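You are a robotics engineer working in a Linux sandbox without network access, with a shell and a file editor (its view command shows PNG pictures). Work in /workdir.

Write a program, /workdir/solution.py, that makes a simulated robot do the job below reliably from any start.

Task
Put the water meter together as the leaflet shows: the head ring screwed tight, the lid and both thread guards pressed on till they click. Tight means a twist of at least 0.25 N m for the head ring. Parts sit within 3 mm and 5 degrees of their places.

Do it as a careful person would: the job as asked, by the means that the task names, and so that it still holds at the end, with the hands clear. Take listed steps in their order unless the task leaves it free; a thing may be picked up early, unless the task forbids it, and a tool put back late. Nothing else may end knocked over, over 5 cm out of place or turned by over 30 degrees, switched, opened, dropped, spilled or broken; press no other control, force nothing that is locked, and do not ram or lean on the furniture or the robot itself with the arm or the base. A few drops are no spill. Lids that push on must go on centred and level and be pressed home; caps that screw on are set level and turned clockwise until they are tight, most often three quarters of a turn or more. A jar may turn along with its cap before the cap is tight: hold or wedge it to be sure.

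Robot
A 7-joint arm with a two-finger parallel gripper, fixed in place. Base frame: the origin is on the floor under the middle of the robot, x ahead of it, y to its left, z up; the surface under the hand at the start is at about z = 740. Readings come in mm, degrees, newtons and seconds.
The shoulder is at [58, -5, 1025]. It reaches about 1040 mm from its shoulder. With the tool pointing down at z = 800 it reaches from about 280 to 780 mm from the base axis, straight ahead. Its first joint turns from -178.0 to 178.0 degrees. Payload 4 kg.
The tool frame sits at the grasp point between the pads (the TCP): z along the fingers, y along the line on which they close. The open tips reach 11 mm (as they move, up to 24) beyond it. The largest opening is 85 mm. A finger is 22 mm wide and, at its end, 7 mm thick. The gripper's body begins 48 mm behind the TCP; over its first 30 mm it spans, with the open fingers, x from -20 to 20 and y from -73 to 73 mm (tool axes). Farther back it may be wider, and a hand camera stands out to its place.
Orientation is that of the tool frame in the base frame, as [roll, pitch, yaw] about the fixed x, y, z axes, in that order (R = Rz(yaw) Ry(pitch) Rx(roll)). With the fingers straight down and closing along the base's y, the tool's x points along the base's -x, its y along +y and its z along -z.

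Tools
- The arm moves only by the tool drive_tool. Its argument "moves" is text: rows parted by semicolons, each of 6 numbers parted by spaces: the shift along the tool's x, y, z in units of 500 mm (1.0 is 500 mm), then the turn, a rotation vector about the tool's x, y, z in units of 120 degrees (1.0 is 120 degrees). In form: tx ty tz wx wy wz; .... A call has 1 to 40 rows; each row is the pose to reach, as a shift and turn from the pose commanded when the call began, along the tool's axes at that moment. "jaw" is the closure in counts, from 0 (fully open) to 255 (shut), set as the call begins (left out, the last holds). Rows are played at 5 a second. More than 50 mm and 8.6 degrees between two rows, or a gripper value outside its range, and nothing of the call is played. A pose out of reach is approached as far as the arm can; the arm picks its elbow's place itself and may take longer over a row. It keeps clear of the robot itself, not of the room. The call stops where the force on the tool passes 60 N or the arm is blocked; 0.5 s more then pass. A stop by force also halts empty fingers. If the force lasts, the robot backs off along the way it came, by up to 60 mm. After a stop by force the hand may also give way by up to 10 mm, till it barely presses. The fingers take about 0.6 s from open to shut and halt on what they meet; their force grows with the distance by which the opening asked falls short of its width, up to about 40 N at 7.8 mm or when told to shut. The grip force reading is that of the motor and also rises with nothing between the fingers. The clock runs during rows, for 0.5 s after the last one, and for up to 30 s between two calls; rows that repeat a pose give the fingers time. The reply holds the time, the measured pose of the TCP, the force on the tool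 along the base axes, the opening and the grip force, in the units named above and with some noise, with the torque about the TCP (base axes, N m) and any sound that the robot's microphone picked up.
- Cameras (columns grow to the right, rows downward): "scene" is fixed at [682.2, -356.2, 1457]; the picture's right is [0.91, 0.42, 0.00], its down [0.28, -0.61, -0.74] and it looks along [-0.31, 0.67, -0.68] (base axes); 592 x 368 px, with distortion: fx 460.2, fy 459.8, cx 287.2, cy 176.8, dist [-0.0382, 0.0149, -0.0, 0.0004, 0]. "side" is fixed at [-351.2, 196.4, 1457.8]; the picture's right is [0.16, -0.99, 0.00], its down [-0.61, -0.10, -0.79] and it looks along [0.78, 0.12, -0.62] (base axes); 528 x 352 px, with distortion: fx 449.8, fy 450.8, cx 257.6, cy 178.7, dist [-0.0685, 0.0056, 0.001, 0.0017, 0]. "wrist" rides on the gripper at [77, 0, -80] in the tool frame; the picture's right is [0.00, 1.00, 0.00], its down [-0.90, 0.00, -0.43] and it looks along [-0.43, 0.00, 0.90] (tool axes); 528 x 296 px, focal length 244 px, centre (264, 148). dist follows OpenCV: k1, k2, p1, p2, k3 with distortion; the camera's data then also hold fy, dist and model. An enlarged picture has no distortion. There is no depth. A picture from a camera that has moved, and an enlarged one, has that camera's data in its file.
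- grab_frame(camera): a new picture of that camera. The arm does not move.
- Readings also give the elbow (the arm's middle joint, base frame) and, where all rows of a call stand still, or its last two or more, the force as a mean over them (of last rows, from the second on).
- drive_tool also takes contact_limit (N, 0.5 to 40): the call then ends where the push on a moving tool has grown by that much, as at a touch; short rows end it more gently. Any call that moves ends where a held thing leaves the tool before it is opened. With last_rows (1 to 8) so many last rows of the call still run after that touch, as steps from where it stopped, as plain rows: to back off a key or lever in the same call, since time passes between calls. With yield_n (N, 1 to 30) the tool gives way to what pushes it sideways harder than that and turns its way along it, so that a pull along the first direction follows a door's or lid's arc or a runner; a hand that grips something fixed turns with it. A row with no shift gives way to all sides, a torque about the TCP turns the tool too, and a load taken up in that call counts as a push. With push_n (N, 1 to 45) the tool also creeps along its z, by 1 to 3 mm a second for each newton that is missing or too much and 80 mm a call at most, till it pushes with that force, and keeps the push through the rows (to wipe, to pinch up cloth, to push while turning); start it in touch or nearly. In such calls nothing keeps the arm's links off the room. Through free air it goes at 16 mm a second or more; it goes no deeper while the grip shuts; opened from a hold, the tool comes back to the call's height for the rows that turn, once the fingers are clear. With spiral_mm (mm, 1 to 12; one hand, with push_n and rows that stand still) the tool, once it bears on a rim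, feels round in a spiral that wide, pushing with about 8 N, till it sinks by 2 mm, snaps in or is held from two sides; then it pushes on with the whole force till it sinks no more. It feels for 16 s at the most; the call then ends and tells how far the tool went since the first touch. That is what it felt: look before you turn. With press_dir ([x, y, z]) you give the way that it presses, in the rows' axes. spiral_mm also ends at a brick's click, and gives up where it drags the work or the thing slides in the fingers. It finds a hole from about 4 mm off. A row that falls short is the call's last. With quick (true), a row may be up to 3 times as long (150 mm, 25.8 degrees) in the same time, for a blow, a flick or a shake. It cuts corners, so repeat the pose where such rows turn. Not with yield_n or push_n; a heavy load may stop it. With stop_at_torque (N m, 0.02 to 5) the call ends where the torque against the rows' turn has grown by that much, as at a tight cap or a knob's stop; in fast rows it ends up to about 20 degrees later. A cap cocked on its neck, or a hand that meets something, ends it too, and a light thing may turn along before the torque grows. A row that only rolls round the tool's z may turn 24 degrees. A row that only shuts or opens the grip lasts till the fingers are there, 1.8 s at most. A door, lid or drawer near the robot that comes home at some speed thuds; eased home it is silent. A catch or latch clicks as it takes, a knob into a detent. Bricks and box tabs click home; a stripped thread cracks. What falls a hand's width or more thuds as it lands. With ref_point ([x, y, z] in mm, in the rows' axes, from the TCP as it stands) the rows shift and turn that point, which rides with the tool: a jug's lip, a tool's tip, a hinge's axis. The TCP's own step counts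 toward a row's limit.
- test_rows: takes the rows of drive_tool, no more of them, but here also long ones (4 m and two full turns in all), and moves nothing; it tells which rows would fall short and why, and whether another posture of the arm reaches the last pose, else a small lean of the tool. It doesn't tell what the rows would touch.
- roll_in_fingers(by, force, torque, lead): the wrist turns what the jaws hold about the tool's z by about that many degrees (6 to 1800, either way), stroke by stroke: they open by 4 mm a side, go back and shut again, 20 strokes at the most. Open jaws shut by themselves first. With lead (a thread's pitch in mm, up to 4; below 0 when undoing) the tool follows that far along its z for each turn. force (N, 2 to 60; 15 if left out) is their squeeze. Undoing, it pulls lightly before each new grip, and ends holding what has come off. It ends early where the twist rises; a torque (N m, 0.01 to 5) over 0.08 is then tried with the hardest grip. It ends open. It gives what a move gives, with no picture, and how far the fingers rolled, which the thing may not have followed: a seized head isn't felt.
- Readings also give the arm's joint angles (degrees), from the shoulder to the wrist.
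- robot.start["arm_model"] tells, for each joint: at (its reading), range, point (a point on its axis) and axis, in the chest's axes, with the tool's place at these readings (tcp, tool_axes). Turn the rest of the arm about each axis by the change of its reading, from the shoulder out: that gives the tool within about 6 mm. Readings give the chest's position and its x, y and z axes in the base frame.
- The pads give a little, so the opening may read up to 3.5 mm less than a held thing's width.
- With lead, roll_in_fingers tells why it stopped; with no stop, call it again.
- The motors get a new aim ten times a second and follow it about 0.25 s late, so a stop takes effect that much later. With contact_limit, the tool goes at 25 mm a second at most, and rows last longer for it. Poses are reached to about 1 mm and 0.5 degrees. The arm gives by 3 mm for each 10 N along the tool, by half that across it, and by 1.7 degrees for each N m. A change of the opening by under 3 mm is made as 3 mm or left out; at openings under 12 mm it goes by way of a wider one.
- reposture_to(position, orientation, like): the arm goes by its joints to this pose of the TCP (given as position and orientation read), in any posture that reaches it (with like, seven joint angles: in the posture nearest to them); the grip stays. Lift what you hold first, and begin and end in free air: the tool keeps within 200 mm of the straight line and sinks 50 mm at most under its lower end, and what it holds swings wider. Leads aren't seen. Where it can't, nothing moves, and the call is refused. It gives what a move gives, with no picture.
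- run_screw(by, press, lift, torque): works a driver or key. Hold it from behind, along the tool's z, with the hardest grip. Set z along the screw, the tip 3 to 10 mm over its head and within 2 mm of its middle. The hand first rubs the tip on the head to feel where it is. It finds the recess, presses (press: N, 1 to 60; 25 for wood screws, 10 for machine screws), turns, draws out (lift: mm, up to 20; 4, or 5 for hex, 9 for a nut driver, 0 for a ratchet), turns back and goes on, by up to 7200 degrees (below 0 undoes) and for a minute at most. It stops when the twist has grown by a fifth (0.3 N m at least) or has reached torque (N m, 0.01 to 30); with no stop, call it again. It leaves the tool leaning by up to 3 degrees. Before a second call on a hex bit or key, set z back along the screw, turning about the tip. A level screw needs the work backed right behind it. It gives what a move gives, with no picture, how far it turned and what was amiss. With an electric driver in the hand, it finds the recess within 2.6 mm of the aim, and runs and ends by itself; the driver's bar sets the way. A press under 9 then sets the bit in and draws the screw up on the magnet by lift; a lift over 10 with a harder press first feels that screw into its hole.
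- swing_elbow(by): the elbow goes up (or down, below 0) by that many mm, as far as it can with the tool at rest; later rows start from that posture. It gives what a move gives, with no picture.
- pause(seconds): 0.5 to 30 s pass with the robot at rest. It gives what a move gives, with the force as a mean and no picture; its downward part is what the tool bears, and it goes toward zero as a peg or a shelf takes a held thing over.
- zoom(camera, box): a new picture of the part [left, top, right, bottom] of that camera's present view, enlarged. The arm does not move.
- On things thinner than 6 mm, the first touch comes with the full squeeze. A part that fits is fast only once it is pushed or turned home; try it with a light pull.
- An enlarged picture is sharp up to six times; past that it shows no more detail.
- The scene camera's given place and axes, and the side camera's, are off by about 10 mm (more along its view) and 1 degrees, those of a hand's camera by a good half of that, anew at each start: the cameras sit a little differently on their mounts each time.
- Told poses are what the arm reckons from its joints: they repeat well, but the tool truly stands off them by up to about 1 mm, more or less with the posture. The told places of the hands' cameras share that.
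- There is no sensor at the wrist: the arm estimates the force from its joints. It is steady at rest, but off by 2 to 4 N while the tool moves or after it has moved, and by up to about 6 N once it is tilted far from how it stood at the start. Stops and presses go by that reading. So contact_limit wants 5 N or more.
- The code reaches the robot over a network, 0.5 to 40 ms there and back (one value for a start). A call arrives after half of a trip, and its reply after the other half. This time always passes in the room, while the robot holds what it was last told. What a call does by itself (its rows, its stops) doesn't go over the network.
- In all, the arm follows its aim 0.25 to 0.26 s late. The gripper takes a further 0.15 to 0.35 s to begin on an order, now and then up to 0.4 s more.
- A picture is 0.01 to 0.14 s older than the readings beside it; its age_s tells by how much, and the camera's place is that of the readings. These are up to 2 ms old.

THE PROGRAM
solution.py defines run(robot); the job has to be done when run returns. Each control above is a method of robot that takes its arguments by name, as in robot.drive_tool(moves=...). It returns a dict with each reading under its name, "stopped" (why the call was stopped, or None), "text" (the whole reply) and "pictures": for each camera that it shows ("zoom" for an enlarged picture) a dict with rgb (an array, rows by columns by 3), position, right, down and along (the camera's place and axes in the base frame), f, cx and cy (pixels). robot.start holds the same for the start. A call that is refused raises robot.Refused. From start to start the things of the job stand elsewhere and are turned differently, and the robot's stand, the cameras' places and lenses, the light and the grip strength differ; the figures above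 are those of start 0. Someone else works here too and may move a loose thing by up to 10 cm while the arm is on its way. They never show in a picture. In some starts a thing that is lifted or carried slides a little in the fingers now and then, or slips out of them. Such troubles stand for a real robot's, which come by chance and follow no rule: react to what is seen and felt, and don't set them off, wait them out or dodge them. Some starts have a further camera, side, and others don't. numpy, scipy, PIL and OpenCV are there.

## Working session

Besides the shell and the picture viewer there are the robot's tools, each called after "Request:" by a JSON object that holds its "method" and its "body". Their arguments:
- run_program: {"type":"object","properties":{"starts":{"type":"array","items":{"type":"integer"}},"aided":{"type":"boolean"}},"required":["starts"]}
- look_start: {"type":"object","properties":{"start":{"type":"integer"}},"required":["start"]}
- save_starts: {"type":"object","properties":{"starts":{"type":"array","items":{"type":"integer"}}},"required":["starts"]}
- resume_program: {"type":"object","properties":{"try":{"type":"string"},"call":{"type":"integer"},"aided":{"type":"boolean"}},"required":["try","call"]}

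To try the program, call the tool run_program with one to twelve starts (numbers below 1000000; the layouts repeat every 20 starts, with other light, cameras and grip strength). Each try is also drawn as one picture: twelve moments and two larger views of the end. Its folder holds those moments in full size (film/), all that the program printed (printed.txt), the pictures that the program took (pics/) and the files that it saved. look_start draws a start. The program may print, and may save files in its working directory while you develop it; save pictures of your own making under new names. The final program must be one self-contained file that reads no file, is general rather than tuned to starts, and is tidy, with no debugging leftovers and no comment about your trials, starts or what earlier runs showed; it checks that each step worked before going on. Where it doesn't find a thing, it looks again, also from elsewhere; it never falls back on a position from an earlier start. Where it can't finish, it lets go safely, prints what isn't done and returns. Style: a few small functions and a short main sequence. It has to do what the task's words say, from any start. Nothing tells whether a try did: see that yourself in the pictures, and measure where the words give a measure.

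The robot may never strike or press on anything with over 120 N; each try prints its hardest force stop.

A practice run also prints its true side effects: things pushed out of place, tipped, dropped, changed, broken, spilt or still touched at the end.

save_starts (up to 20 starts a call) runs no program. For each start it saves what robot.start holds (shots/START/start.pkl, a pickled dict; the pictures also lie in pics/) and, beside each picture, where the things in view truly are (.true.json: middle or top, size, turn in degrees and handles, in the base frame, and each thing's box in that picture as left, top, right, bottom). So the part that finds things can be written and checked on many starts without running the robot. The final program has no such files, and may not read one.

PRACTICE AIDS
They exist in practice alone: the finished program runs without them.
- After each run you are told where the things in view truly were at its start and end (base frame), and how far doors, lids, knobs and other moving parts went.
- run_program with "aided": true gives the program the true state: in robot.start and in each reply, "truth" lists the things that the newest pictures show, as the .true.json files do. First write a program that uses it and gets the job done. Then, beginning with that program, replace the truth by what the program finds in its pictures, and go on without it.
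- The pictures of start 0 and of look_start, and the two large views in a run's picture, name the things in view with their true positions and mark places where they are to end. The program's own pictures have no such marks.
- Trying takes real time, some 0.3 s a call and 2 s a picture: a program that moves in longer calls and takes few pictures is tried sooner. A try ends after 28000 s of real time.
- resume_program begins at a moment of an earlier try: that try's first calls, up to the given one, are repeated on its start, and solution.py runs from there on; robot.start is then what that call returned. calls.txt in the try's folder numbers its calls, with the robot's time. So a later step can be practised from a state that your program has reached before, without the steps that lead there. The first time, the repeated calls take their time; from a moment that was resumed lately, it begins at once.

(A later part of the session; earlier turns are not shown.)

```bash
cd /workdir; cat dev/p6_bench.py
```

```text
# ---------------------------------------------------------------- the bench

LEAFLET_WIDTH = 420.0


def hand_points(opening):
    """Points on the fingers, their knuckles, the camera, the gripper's box and the wrist, in the tool frame."""
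    finger = (11, 0, 0), (11, 7, 0), (11, 14, 10), (14, 14, 35), (14, 32, 42), (19, 32, 65)
    points = [(way * x, side * (opening / 2 + y), tip_length(opening) - back)
              for x, y, back in finger for side in (1, -1) for way in (1, 0, -1)]
    points += [(x, side * y, z) for y, z in ((51 + opening / 4, -58), (70, -75)) for side in (1, -1) for x in (15, -15)]
    points += [(x, y, z) for x, z in ((100, -78), (68, -70), (-59, -87), (-34, -87)) for y in (-30, 0, 30)]
    return np.vstack([points] + [circle(55, z, 8)[0] for z in (-140, -195, -250, -310)])


def grasp_of(part, pitch=0, side=0, foot=0):
    """The part's pose in the tool frame; the seal is taken by its wall, on one side."""
    axes = tool_axes(0) @ turn(pitch * Y)
    lowest = 0.4 + 12 * abs(np.sin(np.radians(pitch))) - foot
    tips = max(part.grip, lowest) * Z + side * 25.2 * Y
    return tip_length(part.width) * Z - tips @ axes, axes.T


def fallen_grasp(part, pose, heading, pitch):
    """The grasp that has the low corner of each pad just under the middle of a fallen part's side."""
    axes = tool_axes(heading) @ turn(pitch * Y)
    corner = np.array([-11 * pitch / 45, 0, tip_length(part.width)])
    side = placed((part.grip + part.shape.height) / 2 * Z, pose)
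    lowest = TABLE + 1 + 11 * abs(axes[2, 0]) + corner[0] * axes[2, 0]
    return relative(pose, (at_height(side, max(side[2] - 8, lowest)) - axes @ corner, axes))


def spot_leaflet(view, middle, back):
    """The ends of the straight edge on which the white sheet stands."""
    plan = Plan(view, middle + 150 * back, 360, 3.0)
    paper = cv2.morphologyEx(np.uint8(plan.draw(view.mask('paper')) > 0.5), cv2.MORPH_OPEN, np.ones((5, 5)))
    border = (cv2.dilate(paper, np.ones((3, 3))) > paper) & (plan.draw(view.mask('table')) > 0.3)
    points = plan.points[border]
    edge = points[:0]
    for angle in range(-45, 46):
        near = abs(((points - middle) @ turn(angle * Z) @ back)[:, None] - np.arange(80, 260, 2)) < 3
        near = near[:, near.sum(axis=0).argmax()]
        if near.sum() > len(edge):
            edge, along = points[near], turn((angle - 90) * Z) @ back
    if len(edge) < 70:
        raise Trouble('the leaflet was not found')
    edge = edge[np.argsort(edge @ along)]
    runs = np.split(edge, np.nonzero(np.diff(edge @ along) > 80)[0] + 1)
    ends = max(runs, key=len)[[0, -1]]
    unseen = max(LEAFLET_WIDTH - length(ends[1] - ends[0]), 0)
    return (ends.mean(axis=0), turn(bearing(along) * Z)), LEAFLET_WIDTH + unseen


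class Bench:
    """What is known of the housing, the loose parts and the leaflet, and safe ways between them."""

    def __init__(self, hand):
        self.hand, self.eye = hand, Eye(hand)
        self.housing = find_housing(self.eye)
        self.top = TABLE + RIM_Z  # of the meter as built so far
        self.places = {}  # the pose of each loose part
        self.balked = np.zeros(3)  # where a stray part lies that has not been gripped since it was found
        self.fixtures = []  # upright cylinders to keep clear of, as x, y, top and radius
        for steps, height, radius in (((35, 60), 55, 18), ((20,), 8, 47)):
            self.note_fixture(self.housing, steps, height, radius)
        pos, axes = self.housing
        self.back = axes[:, 1] * np.sign(axes[:, 1] @ (pos - SHOULDER))
        self.leaflet, self.leaflet_width = (pos + 130 * self.back, turn((bearing(self.back) - 90) * Z)), 500
        with suppress(Trouble):
            self.leaflet, self.leaflet_width = spot_leaflet(self.look_down(pos + 110 * self.back), pos, self.back)

    def note_fixture(self, pose, steps, height, radius):
        for step, side in product(steps, (X, -X)):
            self.fixtures.append([*placed(step * side, pose)[:2], TABLE + height, radius])

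    def room(self, points, part):
        """How near these points come to anything on the table but this part."""
        things = [[*self.housing[0][:2], self.top, 29]] + self.fixtures
        for other, pose in self.places.items():
            if other is not part:
                hull, middle = placed(other.shape.hull, pose), other.middle(pose)
                things.append([*middle[:2], hull[:, 2].max(), np.hypot(*(hull - middle)[:, :2].T).max() + 1])
        things = np.array(things)
        aside = np.linalg.norm(points[:, None, :2] - things[:, :2], axis=2) - things[:, 3]
        x, y, z = ((points - self.leaflet[0]) @ self.leaflet[1]).T
        sheet = np.max([abs(x) - self.leaflet_width / 2, 0.57 * z - 0.82 * y, z - 270], axis=0) - 8
        return min(np.maximum(aside, points[:, 2:] - things[:, 2]).min(), sheet.min())

    def crowding(self, point):
        """How far a place lies inside the zone where the meter is in the hand's way."""
        return max(160 - length((point - self.housing[0])[:2]), 0)

    def stops(self, pos, axes):
        """The poses to pass on the way to this one: by the front where a place lies beside the leaflet."""
        back, stops = self.leaflet[1][:, 1], []
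        if length((pos - self.hand.pos)[:2]) > 120:
            for point, turned in ((self.hand.pos, self.hand.aim), (pos, axes)):
                behind = (point - self.leaflet[0]) @ back
                if behind > 0 and point[2] < TABLE + 290:
                    stops.append((point - back * (behind + 40), turned))
        return stops + [(pos, axes)]

    def move(self, pos, axes):
        """Go up, across and down."""
        hand = self.hand
        safe = max([self.top] + [pose[0][2] + part.shape.height for part, pose in self.places.items()]) + 40
        hand.rise(safe)
        if abs(hand.reply['joint angles'][4]) > 100:
            hand.unwind()
        for stop in self.stops(at_height(pos, max(pos[2], safe)), axes):
            hand.travel(*stop)
        if pos[2] < safe:
            hand.go(reachable(pos, axes))

    def skim(self, part, pos, axes):
        """Take the held part to over this pose, slowly and no higher than the things below require."""
        hand = self.hand
        body = np.vstack([hand_points(part.width), placed(part.shape.hull, hand.grasp)])

        def over(point, turned, z):
            return reachable(at_height(point, z), turned), turned

        def height(point, turned):
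            lowest = TABLE + 18 - (body @ turned[2]).min()
            free = (z for z in lowest + np.arange(0, 150, 10)
                    if self.room(placed(body, over(point, turned, z)), part) > 9)
            return next(free, lowest + 150)

        for stop in self.stops(pos, axes):
            path = [(hand.pos, hand.aim)] + hand.route(*stop, speed=16)
            heights, rows = np.array([height(*pose) for pose in path]), np.arange(len(path))
            heights = (heights - 12 * np.maximum(abs(rows - rows[:, None]) - 1, 0)).max(axis=1)
            path = [over(*pose, z) for pose, z in zip(path, heights)]
            hand.go(path[0][0], step=10)
            hand.follow(path[1:])

    def roomiest(self, part, options):
        """Sort (pose, grasp, effort) options by the room for the hand, less the effort."""
        body, rated = hand_points(part.width + 14), []
        for pose, grasp, effort in options:
            pos, axes = tool_pose(grasp, pose)
            points, high = placed(body, (pos, axes)), pos + 110 * Z
            if points[:, 2].min() > TABLE and in_reach(pos, axes) and in_reach(pos + 25 * Z, axes):
                room = min(self.room(points, part), 15)
                effort += 0.01 * abs(roll_at(pos, heading_and_lean(axes)[0]) - 45)
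                effort += 0.3 * length(high - reachable(high, axes))
                rated.append((room + 2 * min(room - 4, 0) - effort, pose, grasp))
        if not rated:
            raise Trouble(f'the {part.name} is out of reach')
        return [option[1:] for option in sorted(rated, key=lambda option: -option[0])]

    def hand_fits(self, part, pose, grasp):
        return self.room(placed(hand_points(part.width + 14), tool_pose(grasp, pose)), part) > 1

    def choose_grasp(self, part, spins, pitches=range(-30, 31, 5)):
        """The part's pose, spun about its axis, and the grasp for it."""
        pose, options = self.places[part], []
        for spin, pitch, side in product(spins, pitches, (1, -1) if part is SEAL else [0]):
            grasp = grasp_of(part, pitch, side, pose[0][2] - TABLE)
            options.append((moved(pose, [0, 0, 0, 0, 0, spin]), grasp, 0.4 * abs(pitch - part.pitch)))
        return self.roomiest(part, options)[0]

    def choose_fallen_grasp(self, part):
        """A grasp from which the hand can pitch far forward, with the pose of the part to go with it."""
        options = []
        for roll in range(0, 360, 45 if part in GUARDS else 360):
            pose = nudged(self.places[part], [0, 0, 0, roll, 0, 0], part.shape.height / 2)
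            headings = range(0, 360, 15) if tilt(pose) > 150 else [bearing(-pose[1][:, 2])]
            askew = 60 * abs(pose[1][2, 1]) * (part in GUARDS)
            for heading, pitch in product(headings, range(-30 if -90 in part.falls else -45, 31, 5)):
                options.append((pose, fallen_grasp(part, pose, heading, pitch), 0.3 * pitch + askew))
        return self.roomiest(part, options)[0]

    def open_places(self, part, here):
        """Places near here, the handiest first, where the part can stand clear of everything."""
        places = [at_height(here, TABLE) + x * X + y * Y for x, y in product(range(-120, 121, 60), repeat=2)]
        places = [place for place in places if self.room(place + circle(part.radius + 12, 0, 12)[0], part) > 0
                  and ((place - self.housing[0]) @ self.back > -130 or length((place - here)[:2]) < 1)]
        return sorted(places, key=lambda place: length(place - here) + 2 * self.crowding(place)
                      + max(length(place - SHOULDER), 650))

    def choose_rest(self, part):
        """The tool pose that sets the held part down in the open: upright if that can be, else on its side."""
        hand, options = self.hand, []
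        up = unit(hand.grasp[1][:, 2] * [1, 0, 1])
        grasp = hand.grasp[0], np.column_stack([np.cross(Y, up), Y, up])
        tips = [*range(0, -46 if -90 in part.falls else -71, -5), -90]
        for rank, place in enumerate(self.open_places(part, part.middle(hand.held()))[:6]):
            for tip, heading, drop in product(tips, range(0, 360, 20), (0, 6, 12)):
                effort = -0.4 * tip + 0.5 * drop + 0.5 * rank
                options.append((part.resting(place + drop * Z, heading, tip), grasp, effort))
        for pose, _ in self.roomiest(part, options)[:150:3]:
            if hand.can_reach(*tool_pose(grasp, pose)):
                return tool_pose(grasp, pose)
        raise Trouble(f'there is no room to set the {part.name} down')

    def choose_push(self, part):
        """The tool pose behind a part, and the stroke, that bring it out into the open."""
        pose, fingers, options = self.places[part], hand_points(0), []
        middle, hull = part.middle(pose), placed(part.shape.hull, pose)
        inside = part is SEAL and tilt(pose) < 30
        for angle, heading in product(range(0, 360, 15), range(0, 360, 30)):
            way, axes = compass(angle), tool_axes(heading)
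            behind, tips = (0, 1.5) if inside else (((middle - hull) @ way).max() + 16, 9)
            start, stroke = at_height(middle, TABLE + tips + tip_length(0)) - behind * way, 55 * way
            if in_reach(start, axes) and in_reach(start + stroke, axes):
                room = min(self.room(placed(fingers, (start + share * stroke, axes)), part) for share in (0, 0.5, 1))
                gain = sum(min(self.room(hull + share * stroke, part), 30) for share in (0.3, 0.8))
                gain += 15 * abs(way @ axes[:, 0]) - 0.4 * self.crowding(middle + stroke)
                options.append((4 * min(room, 4) + gain, (start, axes, stroke)))
        return best(options, f'the {part.name} is out of reach')

    def look_down(self, point, distance=330, turned=180):
        self.move(*vantage(point, bearing(self.back) + turned, distance, -50))
        return self.eye.look()

    def look_closely(self, part, pose):
        """Measure a fallen part again from near by: facing its top, or else facing the meter."""
        middle = part.middle(pose)
        for way in [-pose[1][:, 2]] * (30 < tilt(pose) < 150) + [self.housing[0] - middle]:
            with suppress(Trouble):
                self.move(*vantage(middle, bearing(way), 135, -50))
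                return measure_loose(self.eye, part, middle, fallen=True)
        raise Trouble(f'that is not the {part.name}')

    def note_parts(self, view, parts, fallen):
        """Measure those of these parts that are to be seen in the picture."""
        for part in parts:
            for place in spot(view, part, self.housing[0], 520, 0.18 if fallen else 0.3)[:5]:
                taken = [length((place - other.middle(pose))[:2]) < 25 for other, pose in self.places.items()]
                if part not in self.places and not any(taken) and length(place - self.housing[0]) > 38:
                    with suppress(Trouble):
                        pose = measure_loose(self.eye, part, place, fallen)
                        self.places[part] = self.look_closely(part, pose) if fallen else pose

    def survey(self, parts, lost_at=None):
        """Look for these parts from one place after another until all are found."""
        along, fallen = self.housing[1][:, 0], lost_at is not None
        stops = [(at_height(lost_at, TABLE), 240, turned) for turned in (180, 100)] if fallen else []
        for turned, behind, steps in ((180, -40, (0, 240, -240)), (130, 20, (-260, 0, 260)),
                                      (-130, -90, (420, 210, 0, -210, -420))):
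            stops += [(self.housing[0] + step * along + behind * self.back, 300, turned) for step in steps]
        for stop in stops:
            missing = [part for part in parts if part not in self.places]
            if missing:
                with suppress(Trouble):
                    self.note_parts(self.look_down(*stop), missing, fallen)
```

```bash
cd /workdir; cat dev/p7_steps.py
```

```text
# ---------------------------------------------------------------- handling a part

def find_mouth(bench, part):
    """Look at both ends of a guard and note its pose with the open one ahead."""
    pose, ends = bench.places[part], []
    for spin in (0, 180):
        pose = moved(pose, [0, 0, 0, 0, 0, spin])
        bench.move(*vantage(pose[0] + 16 * Z, bearing(pose[1][:, 0]), 100, -15))
        pose = measure(bench.eye, part, pose, freedom_of(part, pose, 4, 10, leaning=tilt(pose) > 0.5))
        ends.append((mouth_contrast(bench.eye, pose), pose))
    bench.places[part] = min(ends, key=lambda end: end[0])[1]


def grips(hand, part):
    return -3.8 < hand.opening - part.width < 2.4 and hand.reply['grasp_force'] > 6


def check_grip(hand, part):
    if not grips(hand, part):
        raise Trouble(f'the {part.name} is not in the fingers')


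def grip(bench, part, pose, grasp):
    """Come down on the part, checking all the way that it is still there, and grip it."""
    hand = bench.hand
    hand.jaws(part.width + (10 if part is SEAL else 14))
    pos, axes = tool_pose(grasp, pose)
    bench.move(pos + 70 * Z, axes)
    for height in (max(part.shape.height - part.grip + 12, 25), 0, None):
        pose = measure(bench.eye, part, pose, freedom_of(part, pose, 4, 6, leaning=tilt(pose) > 0.5))
        if height is not None:
            pos, axes = tool_pose(grasp, pose)
            if hand.go(reachable(pos + height * Z, axes), axes, contact_limit=6):
                raise Trouble(f'the fingers met something at the {part.name}')
    hand.hold(pose)
    hand.grasp[0][1] = grasp[0][1]
    hand.jaws(part.width - part.squeeze)
    check_grip(hand, part)
    bench.balked = np.zeros(3)


def pick_seal(bench):
    """Take the seal by its wall, where that hangs free of the wooden rest; off the rest, from straight above."""
    pos, axes = bench.places[SEAL]
    bench.move(*vantage(pos, azimuth(pos) - 90, 150, 30))
    rest = rest_direction(bench.eye, pos) if tilt((pos, axes)) < 5 else None
    if rest is None:
        return grip(bench, SEAL, *bench.choose_grasp(SEAL, range(0, 360, 10), pitches=[0]))
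    grip(bench, SEAL, *bench.choose_grasp(SEAL, rest - bearing(axes[:, 0]) + np.array([0, 180])))
    bench.note_fixture((pos, turn(rest * Z)), (8, 27), SEAL_REST, 11)


def pick_guard(bench, part):
    """Take a guard mouth ahead, leaning back; where the hand has no room for that, first get it out."""
    for _ in range(3):
        find_mouth(bench, part)
        choice = bench.choose_grasp(part, [0], range(-30, -4, 5))
        if bench.hand_fits(part, *choice):
            return grip(bench, part, *choice)
        choice = bench.choose_grasp(part, [0, 180], range(-45, 46, 5))
        if bench.hand_fits(part, *choice):
            grip(bench, part, *choice)
            set_down(bench, part)
        else:
            push_clear(bench, part)
        find_again(bench, part)
    raise Trouble(f'there is no room to grip the {part.name}')


def pick(bench, part):
    if part is SEAL:
        pick_seal(bench)
    elif part in GUARDS:
        pick_guard(bench, part)
    else:
        grip(bench, part, *bench.choose_grasp(part, np.arange(0, 360, part.shape.period or 10)))


def release(bench, part, lift=45):
    hand = bench.hand
    bench.places[part], hand.grasp = hand.held(), None
    hand.jaws(part.width + 12)
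    hand.shift(lift * Z, step=10)


def set_down(bench, part):
    hand = bench.hand
    pos, axes = bench.choose_rest(part)
    bench.skim(part, pos + 20 * Z, axes)
    if not hand.go(pos + 4 * Z, step=10, contact_limit=6):
        hand.go(pos, step=2, contact_limit=6)
    release(bench, part)


def let_go(bench, part):
    """Empty the hand; a part that is still held is set down first."""
    hand = bench.hand
    with suppress(Trouble):
        if hand.grasp and grips(hand, part):
            set_down(bench, part)
    with suppress(Trouble):
        if hand.grasp and grips(hand, part):
            hand.go(at_height(hand.pos, TABLE + 25), step=5, contact_limit=6)
    if hand.grasp:
        bench.places[part], hand.grasp = hand.held(), None
    hand.jaws(min(hand.opening + 12, 85))


def see_held(bench, part):
    """Measure how the part sits in the fingers; it may have slid down in them."""
    check_grip(bench.hand, part)
    pose = bench.hand.held()
    freedom = [4, 2, 4, 8, 8, 0] if part is SEAL else [4, 1, 5, 2, 8, 4 * bool(part.shape.period)]
    slides = np.arange(0, part.shape.height - part.grip - 3, 9)
    guesses = [(part.shape, (pose[0] - slide * Z, pose[1]), freedom) for slide in slides]
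    view = zoom_on(bench.eye, part, part.middle(pose), 9)
    bench.hand.hold(recognise(view, part, guesses, coloured=False))


def align(bench, part, pose):
    for _ in range(2):
        see_held(bench, part)
        bench.hand.settle(*tool_pose(bench.hand.grasp, pose))


def carry(bench, part, pose):
    """Take the part low over the table, lift it only beside the meter, and look at it before going on."""
    hand = bench.hand
    pos, axes = tool_pose(hand.grasp, pose)
    away = at_height(hand.held()[0] - pose[0], 0)
    bench.skim(part, reachable(pos + away * min(1, 105 / length(away)) * (part not in GUARDS), axes), axes)
    hand.rise(pos[2])
    see_held(bench, part)
    pos, axes = tool_pose(hand.grasp, pose)
    hand.rise(pos[2])
    hand.go(pos, axes)


def insert(bench, part, seat, way):
    """Feed the held part gently along -way to its seat, trying round about where it catches."""
    hand = bench.hand
    across = np.cross(way, seat[1][:, 1]), seat[1][:, 1]
    for a, b in ((0, 0), (0, 0), (1, 0), (-1, 0), (0, 1), (0, -1)):
        align(bench, part, (seat[0] + (part.entry + 3) * way + a * across[0] + b * across[1], seat[1]))
        hand.shift(-(part.entry + 4.5) * way, step=3, contact_limit=6)
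        check_grip(hand, part)
        short = (hand.held()[0] - seat[0]) @ way
        if short < part.slack:
            return
        hand.shift((part.entry + 4 - short) * way, step=5)
    raise Trouble(f'the {part.name} does not go in')


def press(hand, way, most, reach=8):
    """Push along -way, harder step by step, until it clicks; take the load off again."""
    start, rest, asked = hand.pos, hand.force @ way, np.zeros(3)
    while not hand.snaps and hand.force @ way - rest < most and (start - hand.pos) @ way < reach:
        step = np.round(-length(asked) * way - 2.5 * way - asked)
        asked += step
        if hand.shift(step, step=1.5):
            return
    hand.shift(hand.pos - start - asked, step=4)


# ---------------------------------------------------------------- checking and finding again

def seat_of(bench, part):
    """The pose of the fitted part, and the direction in which it would come off."""
    pos, axes = bench.housing
    if part not in GUARDS:
        return (pos + part.seat * Z, axes), Z
    out = axes[:, 0] * (-1 if part is GUARDS[0] else 1)
    return (pos + part.seat * Z + (PIPE_END - part.entry + 9.5) * out, turn(bearing(-out) * Z)), out


def over_meter(bench, tips, opening, turned=0):
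    """The tool pose on the meter's axis with the fingertips at this height over the table."""
    pos, axes = bench.housing
    return pos + (tips + tip_length(opening)) * Z, tool_axes(bearing(axes[:, 0]) + turned)


def look_at_seat(bench, part, turned, margin):
    seat = seat_of(bench, part)[0]
    point = seat[0] + part.shape.height * Z
    distance = max(bench.top + part.shape.height + 30 - point[2], 75)
    bench.move(*vantage(point, bearing(seat[1][:, 0]) + turned, distance))
    bench.hand.jaws(85)
    return zoom_on(bench.eye, part, part.middle(seat) + margin / 2 * Z, margin / 2 + 8)


def is_seated(bench, part, short, turned):
    """Whether a picture shows the part straight in its place, or up to so far short of it."""
    (pos, axes), way = seat_of(bench, part)
    along = abs(way @ axes)
    freedom = np.r_[2 + along * (short + 1) / 2, np.where(along > 0.5, 20 * (part in GUARDS), 4)]
    shape = part.shape.above(part.entry) if part in (SIEVE, CUP) else KNOB if part is IMPELLER else part.shape
    view = look_at_seat(bench, part, turned, short)
    with suppress(Trouble):
        pose = recognise(view, part, [(shape, (pos + (short - 3) / 2 * way, axes), freedom)])
        return (pose[0] - pos) @ way < short and length(swing(pose[1] @ along, axes @ along)) < 5
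    return False


def seal_shows(bench, heights, turned):
    """The largest share of the meter's near side that is red at one of these heights."""
    hand, pos = bench.hand, bench.housing[0]
    bench.move(*over_meter(bench, bench.top - TABLE + 40, 74, turned))
    view = bench.eye.zoom(pos + np.mean(heights) * Z, 40 + np.ptp(heights) / 2)
    ring = np.vstack([circle(r, 0)[0] for r in (26, 28)])
    near = pos + ring[ring @ hand.axes[:, 0] > 14]
    return max(view.sample(view.mask('red'), near + z * Z).mean() for z in heights)


def is_on(bench, part):
    """Whether the part is on the meter, so that it only remains to make it fast."""
    if part is SEAL:
        return seal_shows(bench, np.arange(FLANGE_Z + 5, 126, 3), 0) > 0.5
    return is_seated(bench, part, max(part.slack, 3), -90 * (part not in GUARDS))


def find_caught(bench, part):
    """Look whether the part is caught on top of the meter."""
    view = look_at_seat(bench, part, 0, part.entry)
    guesses = []
    for height in np.arange(part.seat, part.seat + part.entry + 6, 10):
        guesses += leaning_guesses(part, bench.housing[0] + height * Z, 45)
        for perch in bench.housing[0] + circle(15, height, 6)[0]:
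            guesses += leaning_guesses(part, perch, 0)
    with suppress(Trouble):
        bench.places[part] = recognise(view, part, guesses)


def locate(bench, part):
    last = bench.places.get(part, bench.housing)[0]
    bench.hand.rise(last[2] + part.shape.height + 40)
    bench.places.pop(part, None)
    if part not in (SEAL, *GUARDS) and length((last - bench.housing[0])[:2]) < 60:
        find_caught(bench, part)
    bench.survey([part], lost_at=last)
    if part not in bench.places:
        raise Missing(f'the {part.name} is nowhere to be seen')
    return bench.places[part]


def push_clear(bench, part):
    """Push a part that can't be gripped where it lies out into the open, with the shut fingertips."""
    hand, (pos, axes, stroke) = bench.hand, bench.choose_push(part)
    bench.balked = np.zeros(3)
    hand.jaws(0)
    bench.move(pos + 60 * Z, axes)
    if not hand.go(pos, contact_limit=6):
        hand.shift(stroke, step=5, contact_limit=8)
        hand.shift(-4 * unit(stroke))
    hand.shift(60 * Z)
    hand.jaws(85)


def find_again(bench, part):
    """Find a part that has gone astray and stand it up; a long one gets there by way of its side."""
    for _ in range(6):
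        pose = locate(bench, part)
        middle = part.middle(pose)
        stuck, bench.balked = length(middle - bench.balked) < 8, middle
        if (stuck or part is SEAL and tilt(pose) > 30) and middle[2] < TABLE + 45:
            push_clear(bench, part)
        elif tilt(pose) > 30:
            grip(bench, part, *bench.choose_fallen_grasp(part))
            set_down(bench, part)
        else:
            return
    raise Trouble(f'the {part.name} does not stand up')


# ---------------------------------------------------------------- the steps

def stack(bench, part):
    """Lower a part on to the meter and let it go."""
    seat, way = seat_of(bench, part)
    carry(bench, part, (at_height(seat[0], bench.top + 20), seat[1]))
    insert(bench, part, seat, way)
    release(bench, part)


def slip_on_seal(bench, part):
    """No finger fits between the seal and the stack, so the seal slides down by itself."""
    hand, (pos, axes) = bench.hand, bench.housing
    carry(bench, part, (at_height(pos, bench.top + 20), axes))
    overhang = max(tip_length(part.width) - hand.grasp[0][2], 0)
    align(bench, part, (at_height(pos, bench.top + overhang + 1.5), axes))
    release(bench, part, 20)


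def push_on_guard(bench, part):
    hand, (seat, out) = bench.hand, seat_of(bench, part)
    carry(bench, part, (seat[0] + (part.entry + 8) * out + 10 * Z, seat[1]))
    insert(bench, part, seat, out)
    press(hand, out, 18, reach=(hand.held()[0] - seat[0]) @ out - 1.5)
    if (hand.held()[0] - seat[0]) @ out > 4:
        hand.shift(20 * out, step=3)
        raise Trouble(f'the {part.name} does not go on')
    release(bench, part)


def ease_seal_down(bench):
    """Centre the seal with a light pinch and a half turn, then nudge it down with the tips."""
    hand = bench.hand
    hand.travel(*over_meter(bench, bench.top - TABLE + 15, 74))
    hand.go(*over_meter(bench, FLANGE_Z + 2, 54), contact_limit=6)
    hand.jaws(54)
    hand.go(*over_meter(bench, FLANGE_Z + 2, 54, -170))
    hand.jaws(70)
    hand.go(*over_meter(bench, 90, 50, -170))
    hand.jaws(50)
    hand.go(*over_meter(bench, FLANGE_Z + 5, 50, -170), step=3, contact_limit=6)
    hand.jaws(74)
    hand.rise(bench.top + 25)


def seat_seal(bench):
    bench.hand.jaws(74)
    for tries_left in range(3, -1, -1):
        if all(seal_shows(bench, [FLANGE_Z + 5], turned) > 0.85 for turned in (-180, 0)):
            return
        if tries_left:
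            ease_seal_down(bench)
    raise Trouble('the seal ring is not down on the flange')


def screw_tight(bench):
    """Turn the head ring until a fresh stroke meets the torque almost at once."""
    hand = bench.hand
    hand.jaws(HEAD.width + 16)
    hand.travel(*over_meter(bench, bench.top - TABLE + 15, HEAD.width))
    hand.settle(*over_meter(bench, bench.top - TABLE + 15, HEAD.width))
    hand.go(*over_meter(bench, HEAD.seat + 42, HEAD.width), contact_limit=6)
    for _ in range(5):
        reply = hand.read(hand.call('roll_in_fingers', by=1440, force=20, torque=TIGHT, lead=2))
        tight = 'torque' in (reply['stopped'] or '') and reply['fingers rolled'] < 200
        if tight:
            break
    hand.jaws(75)
    hand.shift(45 * Z)
    if not tight:
        raise Trouble('the head ring does not come tight')


def press_home(bench, part, pos, axes, way):
    """Press with the shut fingertips on a place of the part until it clicks."""
    hand = bench.hand
    hand.jaws(0)
    for _ in range(2):
        if not hand.snaps:
            hand.travel(at_height(pos + 8 * way, hand.pos[2]), axes)
            hand.go(pos + 8 * way, contact_limit=6)
            hand.go(pos - 2 * way, step=3, contact_limit=6)
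            press(hand, way, 50)
            hand.shift(8 * way)
            hand.shift(35 * Z)
    if not hand.snaps:
        raise Trouble(f'the {part.name} does not click')


def make_fast(bench, part):
    """Ease, screw or press a part home as it needs, and check the result."""
    seat, way = seat_of(bench, part)
    bench.top = max(bench.top, seat[0][2] + part.shape.height)
    if part is SEAL:
        return seat_seal(bench)
    if part is HEAD:
        screw_tight(bench)
    if part is LID:
        press_home(bench, part, *over_meter(bench, bench.top - TABLE + 2, 0), way)
    if part in GUARDS:
        end = seat[0] + (9.5 + 2 + 11) * way + (16.5 - 6 + tip_length(0)) * Z
        press_home(bench, part, end, tool_axes(bearing(-way)), way)
    if not is_seated(bench, part, 3, 0):
        raise Trouble(f'the {part.name} is not home in its place')


def check_beneath(bench, part):
    """A falling part can knock the one before it off the meter; that one is then fitted again."""
    stacked = [other for other in PARTS[:PARTS.index(part)] if other is not SEAL]
    on_table = length((bench.places[part][0] - bench.housing[0])[:2]) > 35
    if stacked and HEAD not in stacked and on_table and not is_on(bench, stacked[-1]):
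        with suppress(Missing):
            persist(bench, stacked[-1])


def fit_part(bench, part, again):
    lost = again or part not in bench.places
    if not (lost and is_on(bench, part)):
        if lost:
            find_again(bench, part)
            check_beneath(bench, part)
        pick(bench, part)
        bench.hand.snaps = 0
        (push_on_guard if part in GUARDS else slip_on_seal if part is SEAL else stack)(bench, part)
    make_fast(bench, part)
    bench.places.pop(part, None)


def persist(bench, part):
    """Fit a part, starting over where something goes wrong."""
    for attempt in range(ATTEMPTS):
        try:
            return fit_part(bench, part, again=attempt > 0)
        except Trouble as trouble:
            let_go(bench, part)
            if isinstance(trouble, Missing) or attempt == ATTEMPTS - 1:
                raise


def run(robot):
    hand, todo = Hand(robot), list(PARTS)
    try:
        bench = Bench(hand)
        bench.survey(PARTS)
        while todo:
            persist(bench, todo[0])
            todo.pop(0)
    except Trouble as why:
        print(f'Stopped, because {why}. Not fitted: ' + ', '.join(part.name for part in todo))
    with suppress(Trouble):
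        hand.rise(TABLE + 220)
```

```bash
cd /workdir; cat dev/p1_motion.py; cat dev/mont.py; cat dev/x_log.py dev/hook.py; cat dev/ed.py dev/sm.sh dev/lg.sh
```

```text
"""Assemble the water meter: sieve, cup, impeller, plate, register, seal, head ring, lid, guards.

The wrist camera finds each thing by its colour and measures it by fitting its shape to the edges in a
picture. Each part is measured before it is gripped, in the fingers, and again once it is fitted. A part
that has been moved or has fallen is looked for, stood up and fitted again. The main sequence is run().

Lengths are in mm and angles in degrees. A pose is a (position, axes) pair in the base frame.
The heading is the compass direction in which the wrist camera looks when the fingers point down.
"""
from contextlib import suppress
from dataclasses import dataclass, replace
from itertools import product

import cv2
import numpy as np
from scipy.ndimage import map_coordinates, maximum_filter
from scipy.optimize import least_squares
from scipy.spatial.transform import Rotation

X, Y, Z = np.eye(3)
TABLE = 740.0
SHOULDER = np.array([59.0, 0.0, 1025.0])
WRIST_TO_TCP = 310.0
WRIST_RANGE = (265.0, 722.0)  # usable distance from the shoulder to the wrist
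CAMERA_IN_TOOL = np.array([77.0, 0.0, -80.0])
PIPE_Z, FLANGE_Z, RIM_Z = 38.0, 56.4, 68.4  # heights on the housing, over the table
PIPE_END = 65.3  # from the housing's axis


class Trouble(Exception):
    """A step did not work."""


class Missing(Trouble):
    """A part can't be found, so trying again is of no use."""


# ---------------------------------------------------------------- geometry

def turn(vector):
    return Rotation.from_rotvec(vector, degrees=True).as_matrix()


def turn_between(axes, other):
    """The rotation vector, in the first frame, that leads to the second."""
    return Rotation.from_matrix(axes.T @ other).as_rotvec(degrees=True)


def unit(v):
    return v / np.linalg.norm(v, axis=-1, keepdims=True)


def length(v):
    return float(np.linalg.norm(v))


def wrap(angle):
    return (angle + 180) % 360 - 180


def compass(angle):
    return turn(Z * angle)[:, 0]


def bearing(v):
    return float(np.degrees(np.arctan2(v[1], v[0])))


def azimuth(point):
    return bearing(point - SHOULDER)


def at_height(point, z):
    return np.array([point[0], point[1], z])


def swing(a, b):
    """The shortest rotation vector that takes the direction a to b."""
    axis = np.cross(a, b)
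    return axis / max(length(axis), 1e-9) * np.degrees(np.arctan2(length(axis), a @ b))


def placed(points, pose):
    return pose[0] + points @ pose[1].T


def moved(pose, change):
    """A pose shifted along and turned about its own axes."""
    return placed(np.array(change[:3]), pose), pose[1] @ turn(change[3:])


def nudged(pose, change, height):
    """A pose shifted along its levelled axes and turned about its own, round the point at this height."""
    pos, axes = pose
    turned = axes @ turn(change[3:])
    return pos + turn(swing(axes[:, 2], Z)) @ axes @ change[:3] + height * (axes - turned)[:, 2], turned


def tilt(pose):
    return float(np.degrees(np.arccos(np.clip(pose[1][2, 2], -1, 1))))


def relative(pose, frame):
    return (pose[0] - frame[0]) @ frame[1], frame[1].T @ pose[1]


def tool_pose(grasp, pose):
    """Where the tool is when the part that it holds in this grasp has that pose."""
    axes = pose[1] @ grasp[1].T
    return pose[0] - axes @ grasp[0], axes


def tool_axes(heading, lean=np.zeros(3)):
    return turn(lean) @ turn(Z * heading) @ np.diag([-1.0, 1.0, -1.0])


def heading_and_lean(axes):
    lean = swing(-Z, axes[:, 2])
    return bearing(-(turn(-lean) @ axes)[:, 0]), lean


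def in_reach(pos, axes):
    return WRIST_RANGE[0] < length(pos - axes[:, 2] * WRIST_TO_TCP - SHOULDER) < WRIST_RANGE[1]


def reachable(pos, axes):
    """The position, drawn in towards the shoulder as far as the length of the arm requires."""
    wrist = pos - axes[:, 2] * WRIST_TO_TCP - SHOULDER
    most = np.sqrt(max(WRIST_RANGE[1] ** 2 - wrist[2] ** 2, 0))
    return pos - compass(bearing(wrist)) * max(length(wrist[:2]) - most, 0)


def roll_at(point, heading):
    """About where the last joint stands for this heading; 0 is the middle of its range."""
    return wrap(heading - azimuth(point) + 180)


def tip_length(opening):
    """How far the fingertips stand beyond the TCP."""
    return np.sqrt(57.5 ** 2 - (opening / 2 - 5.7) ** 2) - 33.2


# ---------------------------------------------------------------- arm

class Hand:
    """Moves the tool and keeps its latest readings."""

    def __init__(self, robot):
        self.robot = robot
        self.aim = np.eye(3)  # the commanded axes, which rows refer to
        self.grasp = None  # the pose of the held part in the tool frame
        self.snaps = 0  # catches heard to take, less those heard to let go
        self.read(robot.start)

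    def call(self, control, **arguments):
        try:
            return getattr(self.robot, control)(**arguments)
        except self.robot.Refused as why:
            raise Trouble(f'the robot refused a call ({why})') from why

    def read(self, reply):
        self.reply = reply
        self.pos = np.array(reply['position'], float)
        self.axes = Rotation.from_euler('xyz', reply['orientation'], degrees=True).as_matrix()
        self.force = np.array(reply['contact_force'], float)
        self.opening = reply['opening']
        heard = reply.get('text', '').partition('heard:')[2].split('\n')[0]
        self.snaps += ('snap' in heard or 'click' in heard) - ('pop' in heard)
        if length(turn_between(self.aim, self.axes)) > 0.7:
            self.aim = self.axes
        return reply

    def rows(self, steps):
        rows = [np.r_[self.aim.T @ shift / 500, turn_between(self.aim, axes) / 120] for shift, axes in steps]
        return ';'.join(' '.join(f'{v:.6f}' for v in row) for row in rows)

    def play(self, steps, **options):
        """Run (shift in base axes, tool axes) steps; tell whether the call was stopped."""
        reply = self.call('drive_tool', moves=self.rows(steps), **options)
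        self.aim = steps[-1][1]
        stopped = self.read(reply)['stopped'] or ''
        if 'left the tool' in stopped:
            raise Trouble('a part slipped out of the fingers')
        return bool(stopped)

    def shift(self, offset, axes=None, step=15.0, rest=1, **options):
        """A short straight move. The arm aims at whole millimetres."""
        offset = np.round(offset)
        twist = turn_between(self.aim, self.aim if axes is None else axes)
        count = int(np.clip(np.ceil(max(length(offset) / step, length(twist) / 5)), 1, 38))
        shares = np.r_[np.arange(1, count + 1) / count, np.ones(rest)]
        return self.play([(offset * s, self.aim @ turn(twist * s)) for s in shares], **options)

    def go(self, pos, axes=None, **options):
        return self.shift(pos - self.pos, axes, **options)

    def settle(self, pos, axes=None):
        """Come as near to a close pose as the arm can."""
        self.go(pos, axes)
        if np.abs(pos - self.pos).max() > 0.6:
            self.go(pos)

    def route(self, pos, axes, speed=40.0):
        """The poses of a long, smooth move that keeps the last joint in range and stays off the base."""
        start, (heading0, lean0), (heading, lean) = self.pos, *map(heading_and_lean, (self.aim, axes))
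        roll0 = self.reply['joint angles'][6]
        roll0 += wrap(roll_at(start, heading0) - roll0)
        roll = roll_at(pos, heading)
        sweep = roll - roll0 + wrap(azimuth(pos) - azimuth(start))
        if abs(sweep) > 300 and abs(roll0 + wrap(roll - roll0)) < 190:
            sweep = wrap(sweep)
        need = max(length(pos - start) / speed, np.hypot(sweep, length(lean - lean0)) / 7.5)
        count = int(np.ceil(1.5 * need)) + 1
        nearest = min(330, length((start - SHOULDER)[:2]), length((pos - SHOULDER)[:2]))
        path = []
        for s in np.arange(1, count + 1) / count:
            s = s * s * (3 - 2 * s)
            point = start + (pos - start) * s
            point += compass(azimuth(point)) * max(0, nearest - length((point - SHOULDER)[:2]))
            turned = tool_axes(heading0 + sweep * s, lean0 + (lean - lean0) * s)
            path.append((reachable(point, turned), turned))
        return path + path[-1:]

    def follow(self, path):
        turned = sum(length(turn_between(a[1], b[1])) for a, b in zip(path, path[1:]))
        for leg in np.array_split(range(len(path)), np.ceil(max(len(path) / 40, turned / 130))):
            if self.play([(path[row][0] - self.pos, path[row][1]) for row in leg]):
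                raise Trouble('the arm was stopped on its way: ' + self.reply['stopped'])
        if length(self.pos - path[-1][0]) > 8:
            raise Trouble('the arm did not reach its place')

    def travel(self, pos, axes):
        self.follow(self.route(pos, axes))

    def can_reach(self, pos, axes):
        """Whether the arm can come down to this pose, with a little to spare."""
        path = self.route(pos + 25 * Z, axes)[::-3][::-1] + [(pos - 8 * Z, axes @ turn(a * Z)) for a in (-8, 8)]
        steps = [(point - self.pos, turned) for point, turned in path]
        return 'short' not in self.call('test_rows', moves=self.rows(steps))['text']

    def jaws(self, opening):
        counts = int(np.clip(round((85.2 - opening) * 3), 0, 255))
        self.play([(np.zeros(3), self.aim)], jaw=counts)

    def rise(self, z):
        if self.pos[2] < z - 1:
            self.go(reachable(at_height(self.pos, z), self.aim), step=20)

    def unwind(self):
        """Bring a wrist that has flipped over back to the usual posture, high above the table."""
        angle = azimuth(self.pos)
        high = at_height(SHOULDER + 400 * compass(angle), TABLE + 350)
        self.rise(high[2])
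        self.go(high, step=30)
        for roll in sorted(range(-135, 136, 45), key=lambda roll: abs(roll - self.reply['joint angles'][6])):
            with suppress(Trouble):
                self.read(self.call('reposture_to', position=high.tolist(), orientation=[180, 0, wrap(angle + roll)],
                                    like=[angle, 15, 0, 85, 0, 80, roll]))
                return

    def held(self):
        return placed(self.grasp[0], (self.pos, self.axes)), self.axes @ self.grasp[1]

    def hold(self, pose):
        self.grasp = relative(pose, (self.pos, self.axes))
import sys,cv2,numpy as np
def montage(ims,cols,out='/workdir/tmp/a.png',scale=1.0,labels=None):
    ims=[cv2.resize(i,None,fx=scale,fy=scale,interpolation=cv2.INTER_CUBIC if scale>1 else cv2.INTER_AREA) if scale!=1 else i.copy() for i in ims]
    h=max(i.shape[0] for i in ims); w=max(i.shape[1] for i in ims)
    rows=(len(ims)+cols-1)//cols
    o=np.zeros((rows*h,cols*w,3),np.uint8)
    for k,i in enumerate(ims):
        if labels: cv2.putText(i,str(labels[k]),(3,14),0,0.5,(0,255,255),1)
        o[k//cols*h:k//cols*h+i.shape[0],k%cols*w:k%cols*w+i.shape[1]]=i
    cv2.imwrite(out,o)
if __name__=='__main__':
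    cols=int(sys.argv[1]); sc=float(sys.argv[2]); fs=sys.argv[3:]
    montage([cv2.imread(f) for f in fs],cols,scale=sc,labels=[f.split('/')[-1][:-4] for f in fs])
_run,_recognise=run,recognise
G={}
def caller(): return '<'.join(f.name for f in traceback.extract_stack()[-3::-1][:5] if f.name not in('w','measure','run','_run','<module>','fit_part','recognise','persist','best'))
_fit=fit
def fit(view,shape,guess,freedom):
    p,e=_fit(view,shape,guess,freedom); G['cand'].append((e.support(p),p,len(e.points),guess)); return p,e
def recognise(view,part,guesses,*a,**k):
    G['cand']=[]; p=None; R=G['robot']
    try:
        p=_recognise(view,part,guesses,*a,**k); return p
    finally:
        if G['cand']:
            ok=p is not None
            s,p,n,g=max(G['cand'],key=lambda c:(c[1] is p,c[0]))
            R.fits.append((len(R.pics)-1,part.name+' '+caller().split('<')[0]+('' if ok else ' NO'),p))
            T=[t for t in getattr(R,'truth0',[]) if t['name'] in part.name]
            LOG(f"see#{R.n}",'ok' if ok else 'no' if 'note_parts' in caller() else 'NO',part.name,caller(),part.middle(p),'d',(p[0]-g[0])@g[1],'rot',turn_between(g[1],p[1]),'tilt',round(tilt(p),1),'sup',round(s,2),'col',looks_like(view,part,p),*[('T',t['centre'],t['tilt']) for t in T])
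def _ti(self,*a):
    Exception.__init__(self,*a)
    if 'note_parts' not in caller(): LOG('TROUBLE',*a,caller())
Trouble.__init__=_ti
def trace(f,show=False):
    def w(*a,**k):
        if not show: LOG('==',f.__name__,*[x.name for x in a if isinstance(x,Part)],'#',G['robot'].n)
        r=f(*a,**k)
        if show: LOG('->',f.__name__,show(r,*a))
        return r
    return w
for n in ('fit_part','find_again','set_down','find_caught','push_clear','ease_seal_down'): globals()[n]=trace(globals()[n])
calibrate=trace(calibrate,lambda r,eye,p:(r[0],round(bearing(r[1][:,0]),2),eye.mount))
spot_leaflet=trace(spot_leaflet,lambda r,*a:(r[0][0],round(bearing(r[0][1][:,0])),round(r[1])))
mouth_contrast=trace(mouth_contrast,lambda r,*a:round(r,3))
rest_direction=trace(rest_direction,lambda r,*a:r)
seal_shows=trace(seal_shows,lambda r,*a:round(r,2))
is_on=trace(is_on,lambda r,b,p:(p.name,bool(r)))
press=trace(press,lambda r,h,*a:(h.snaps,h.force))
insert=trace(insert,lambda r,b,part,seat,way:(b.hand.held()[0]-seat[0])@seat[1])
def _hp(pos,axes):
    h,l=heading_and_lean(axes); return pos,'head',round(h),'pitch',round(turn_between(tool_axes(h),axes)[1])
Bench.choose_grasp=trace(Bench.choose_grasp,lambda r,*a:_hp(*tool_pose(r[1],r[0])))
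Bench.choose_fallen_grasp=trace(Bench.choose_fallen_grasp,lambda r,*a:_hp(*tool_pose(r[1],r[0])))
Bench.choose_rest=trace(Bench.choose_rest,lambda r,b,*a:(_hp(*r),'tip',round(tilt((0,r[1]@b.hand.grasp[1])))))
_bi=Bench.__init__
def bi(s,h): G['bench']=s; _bi(s,h)
Bench.__init__=bi
def run(robot):
    robot=G['robot']=Spy(robot); robot.fits=[]; G['cand']=[]; t=time.time(); c=time.process_time()
    try: _run(robot); LOG('END')
    except Exception: LOG(traceback.format_exc()); print('CRASH')
    b=G['bench']; LOG('real',round(time.time()-t),'cpu',round(time.process_time()-c))
    for p in robot.pics: p['rgb']=cv2.imencode('.png',p['rgb'])[1]
    pickle.dump(dict(pics=robot.pics,truth=robot.start.get('truth'),housing=getattr(b,'housing',None),mount=b.eye.mount,fits=robot.fits,leaflet=getattr(b,'leaflet',None)),open('data.pkl','wb'))
Bench.hand_fits=trace(Bench.hand_fits,lambda r,b,part,pose,grasp:(bool(r),round(b.room(placed(hand_points(part.width+14),tool_pose(grasp,pose)),part),1)))
Hand.unwind=trace(Hand.unwind)


# ================================================================ dev hooks
import pickle, time, traceback
np.set_printoptions(precision=2, suppress=True, linewidth=200)
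def LOG(*a):
    with open('log.txt','a') as f: print(*a,file=f)
class Spy:
    def __init__(s,robot):
        s.r=robot; s.start=robot.start; s.Refused=robot.Refused; s.n=0; s.last=robot.start; s.pics=[]; s.truth0=[]
    def __getattr__(s,name):
        def call(**kw):
            s.n+=1
            r=getattr(s.r,name)(**kw)
            k={a:b for a,b in kw.items() if a!='moves'}
            if 'position' in r:
                s.last=r
                extra=[l for l in r['text'].split('\n') if l.split(':')[0] not in ('time_s','position','orientation','contact_force','moment','opening','grasp_force','joint angles','elbow','chest position','chest axes',"joints allow a turn about the tool's z of")]
                LOG(f"  #{s.n} t{r['time_s']} {'' if name=='drive_tool' else name}{k or ''} r{kw.get('moves','').count(';')+1} P{r['position']} O{r['orientation']} F{r['contact_force']} M{r['moment']} op{r['opening']} g{r['grasp_force']} J{[round(j) for j in r['joint angles']]}",*extra)
            else: LOG(f"  #{s.n} {name} {k}",r["text"].replace("\n"," | ") if name=="test_rows" else "")
            if "truth" in r: s.truth=s.truth0=r["truth"]
            for c,p in r.get('pictures',{}).items(): p['n']=s.n; p['truth']=s.truth0; p['hand']=(s.last['position'],s.last['orientation'],s.last['opening'])
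            s.pics+=[dict(p) for p in r.get('pictures',{}).values()]
            return r
        return call
def sub(f,a,b):
    s=open(f).read(); assert s.count(a)==1,(f,a,s.count(a)); open(f,'w').write(s.replace(a,b))
def between(f,a,b,new):
    s=open(f).read(); i=s.index(a); j=s.index(b,i) if b else len(s); open(f,'w').write(s[:i]+new+s[j:])
#!/bin/bash
# summary of troubles: sm.sh RUN
for r in /workdir/runs/$1_*; do echo "## ${r##*_}"; grep -E "^(TROUBLE|== DROP|== ease|== push|== set_down|END)|Error|left the tool|pop" $r/log.txt | grep -v -E "slipped out|is_seated<is_on|find_caught|not the housing" | sed -E 's/ O\[.* op/ op/; s/ J\[.*left the tool.*/ LEFT/; s/is not where it was expected/NOT THERE/; s/TROUBLE the /! /; s/^== //; s/ # [0-9]+$//' | cut -c1-110 | uniq -c | sed -E 's/^ +1 //; s/^ +//' | tr '\n' ';'; echo; done
#!/bin/bash
# short log: own notes, plus calls with options/sounds.  lg.sh run from-pattern to-pattern width
r=$(ls -d /workdir/runs/*$1* | head -1)
sed -n "/${2:-.}/,/${3:-^real}/p" $r/log.txt | grep -v -E "^  #[0-9]+ (zoom|grab_frame)|^see#[0-9]+ no " | sed -E "s/ mean force: \[[^]]*\]//" | grep -v -E '^  #[0-9]+ t[0-9.]+  r[0-9]+ P.*J\[[^]]*\]$' | sed -E "s/ O\[[^]]*\]//; s/ J\[[^]]*\]//; s/ M\[[^]]*\]//; s/ col True//; s/\('T', /T/g; s/ rot \[[-0. ]*\] tilt 0.0//; s/\.0([],])/\1/g; s/ t[0-9.]+ / /; s/contact_limit/cl/; s/the force on the tool changed by as much as was asked; the commanded pose now lies on the measured pose/touch/; s/<[a-z_<]+//; s/ +/ /g; s/([0-9]\.[0-9])[0-9]/\1/g" | cut -c1-${4:-200}
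```

```bash
cd /workdir; ls runs/043_start1905/pics | grep png | sort -n | sed -n 1,90p | tr '\n' ' '; python3 - <<'E'
import cv2,numpy as np,glob,os
d='runs/043_start1905/pics/'
fs=sorted(glob.glob(d+'*.png'),key=lambda f:int(os.path.basename(f).split('_')[0]))
fs=[f for f in fs if 124<=int(os.path.basename(f).split('_')[0])<=220]
T=[]
for f in fs[:30]:
    im=cv2.imread(f); h,w=im.shape[:2]; s=250/max(h,w); im=cv2.resize(im,(int(w*s),int(h*s)),interpolation=cv2.INTER_AREA)
    t=np.zeros((250,250,3),np.uint8); t[:im.shape[0],:im.shape[1]]=im
    cv2.putText(t,os.path.basename(f)[:-4],(3,14),0,0.5,(0,255,255),1); T.append(t)
while len(T)%6: T.append(np.zeros((250,250,3),np.uint8))
cv2.imwrite('/tmp/m.png',np.vstack([np.hstack(T[i:i+6]) for i in range(0,len(T),6)]))
E
```

```text
000_scene.png 000_side.png 000_wrist.png 002_wrist.png 003_zoom.png 006_zoom.png 008_zoom.png 011_zoom.png 013_zoom.png 016_zoom.png 018_zoom.png 021_wrist.png 023_wrist.png 024_zoom.png 025_zoom.png 026_zoom.png 027_zoom.png 028_zoom.png 029_zoom.png 030_zoom.png 031_zoom.png 032_zoom.png 033_zoom.png 034_zoom.png 038_zoom.png 041_zoom.png 043_zoom.png 049_zoom.png 051_zoom.png 053_zoom.png 062_zoom.png 067_zoom.png 069_zoom.png 072_zoom.png 078_zoom.png 080_zoom.png 083_zoom.png 091_zoom.png 095_zoom.png 097_zoom.png 099_zoom.png 106_zoom.png 108_zoom.png 111_zoom.png 119_zoom.png 124_zoom.png 126_zoom.png 128_zoom.png 134_zoom.png 137_zoom.png 140_zoom.png 148_zoom.png 153_zoom.png 155_zoom.png 161_zoom.png 163_wrist.png 164_zoom.png 167_zoom.png 172_zoom.png 174_zoom.png 176_zoom.png 190_wrist.png 191_zoom.png 194_zoom.png 198_zoom.png 201_zoom.png 203_zoom.png 217_wrist.png 218_zoom.png 221_zoom.png 225_zoom.png 228_zoom.png 230_zoom.png 243_wrist.png 244_zoom.png 247_zoom.png 251_zoom.png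 253_zoom.png 255_zoom.png 268_wrist.png 269_zoom.png 272_zoom.png 276_zoom.png 278_zoom.png 280_zoom.png 293_wrist.png 294_zoom.png 298_zoom.png 302_zoom.png 304_zoom.png 
```

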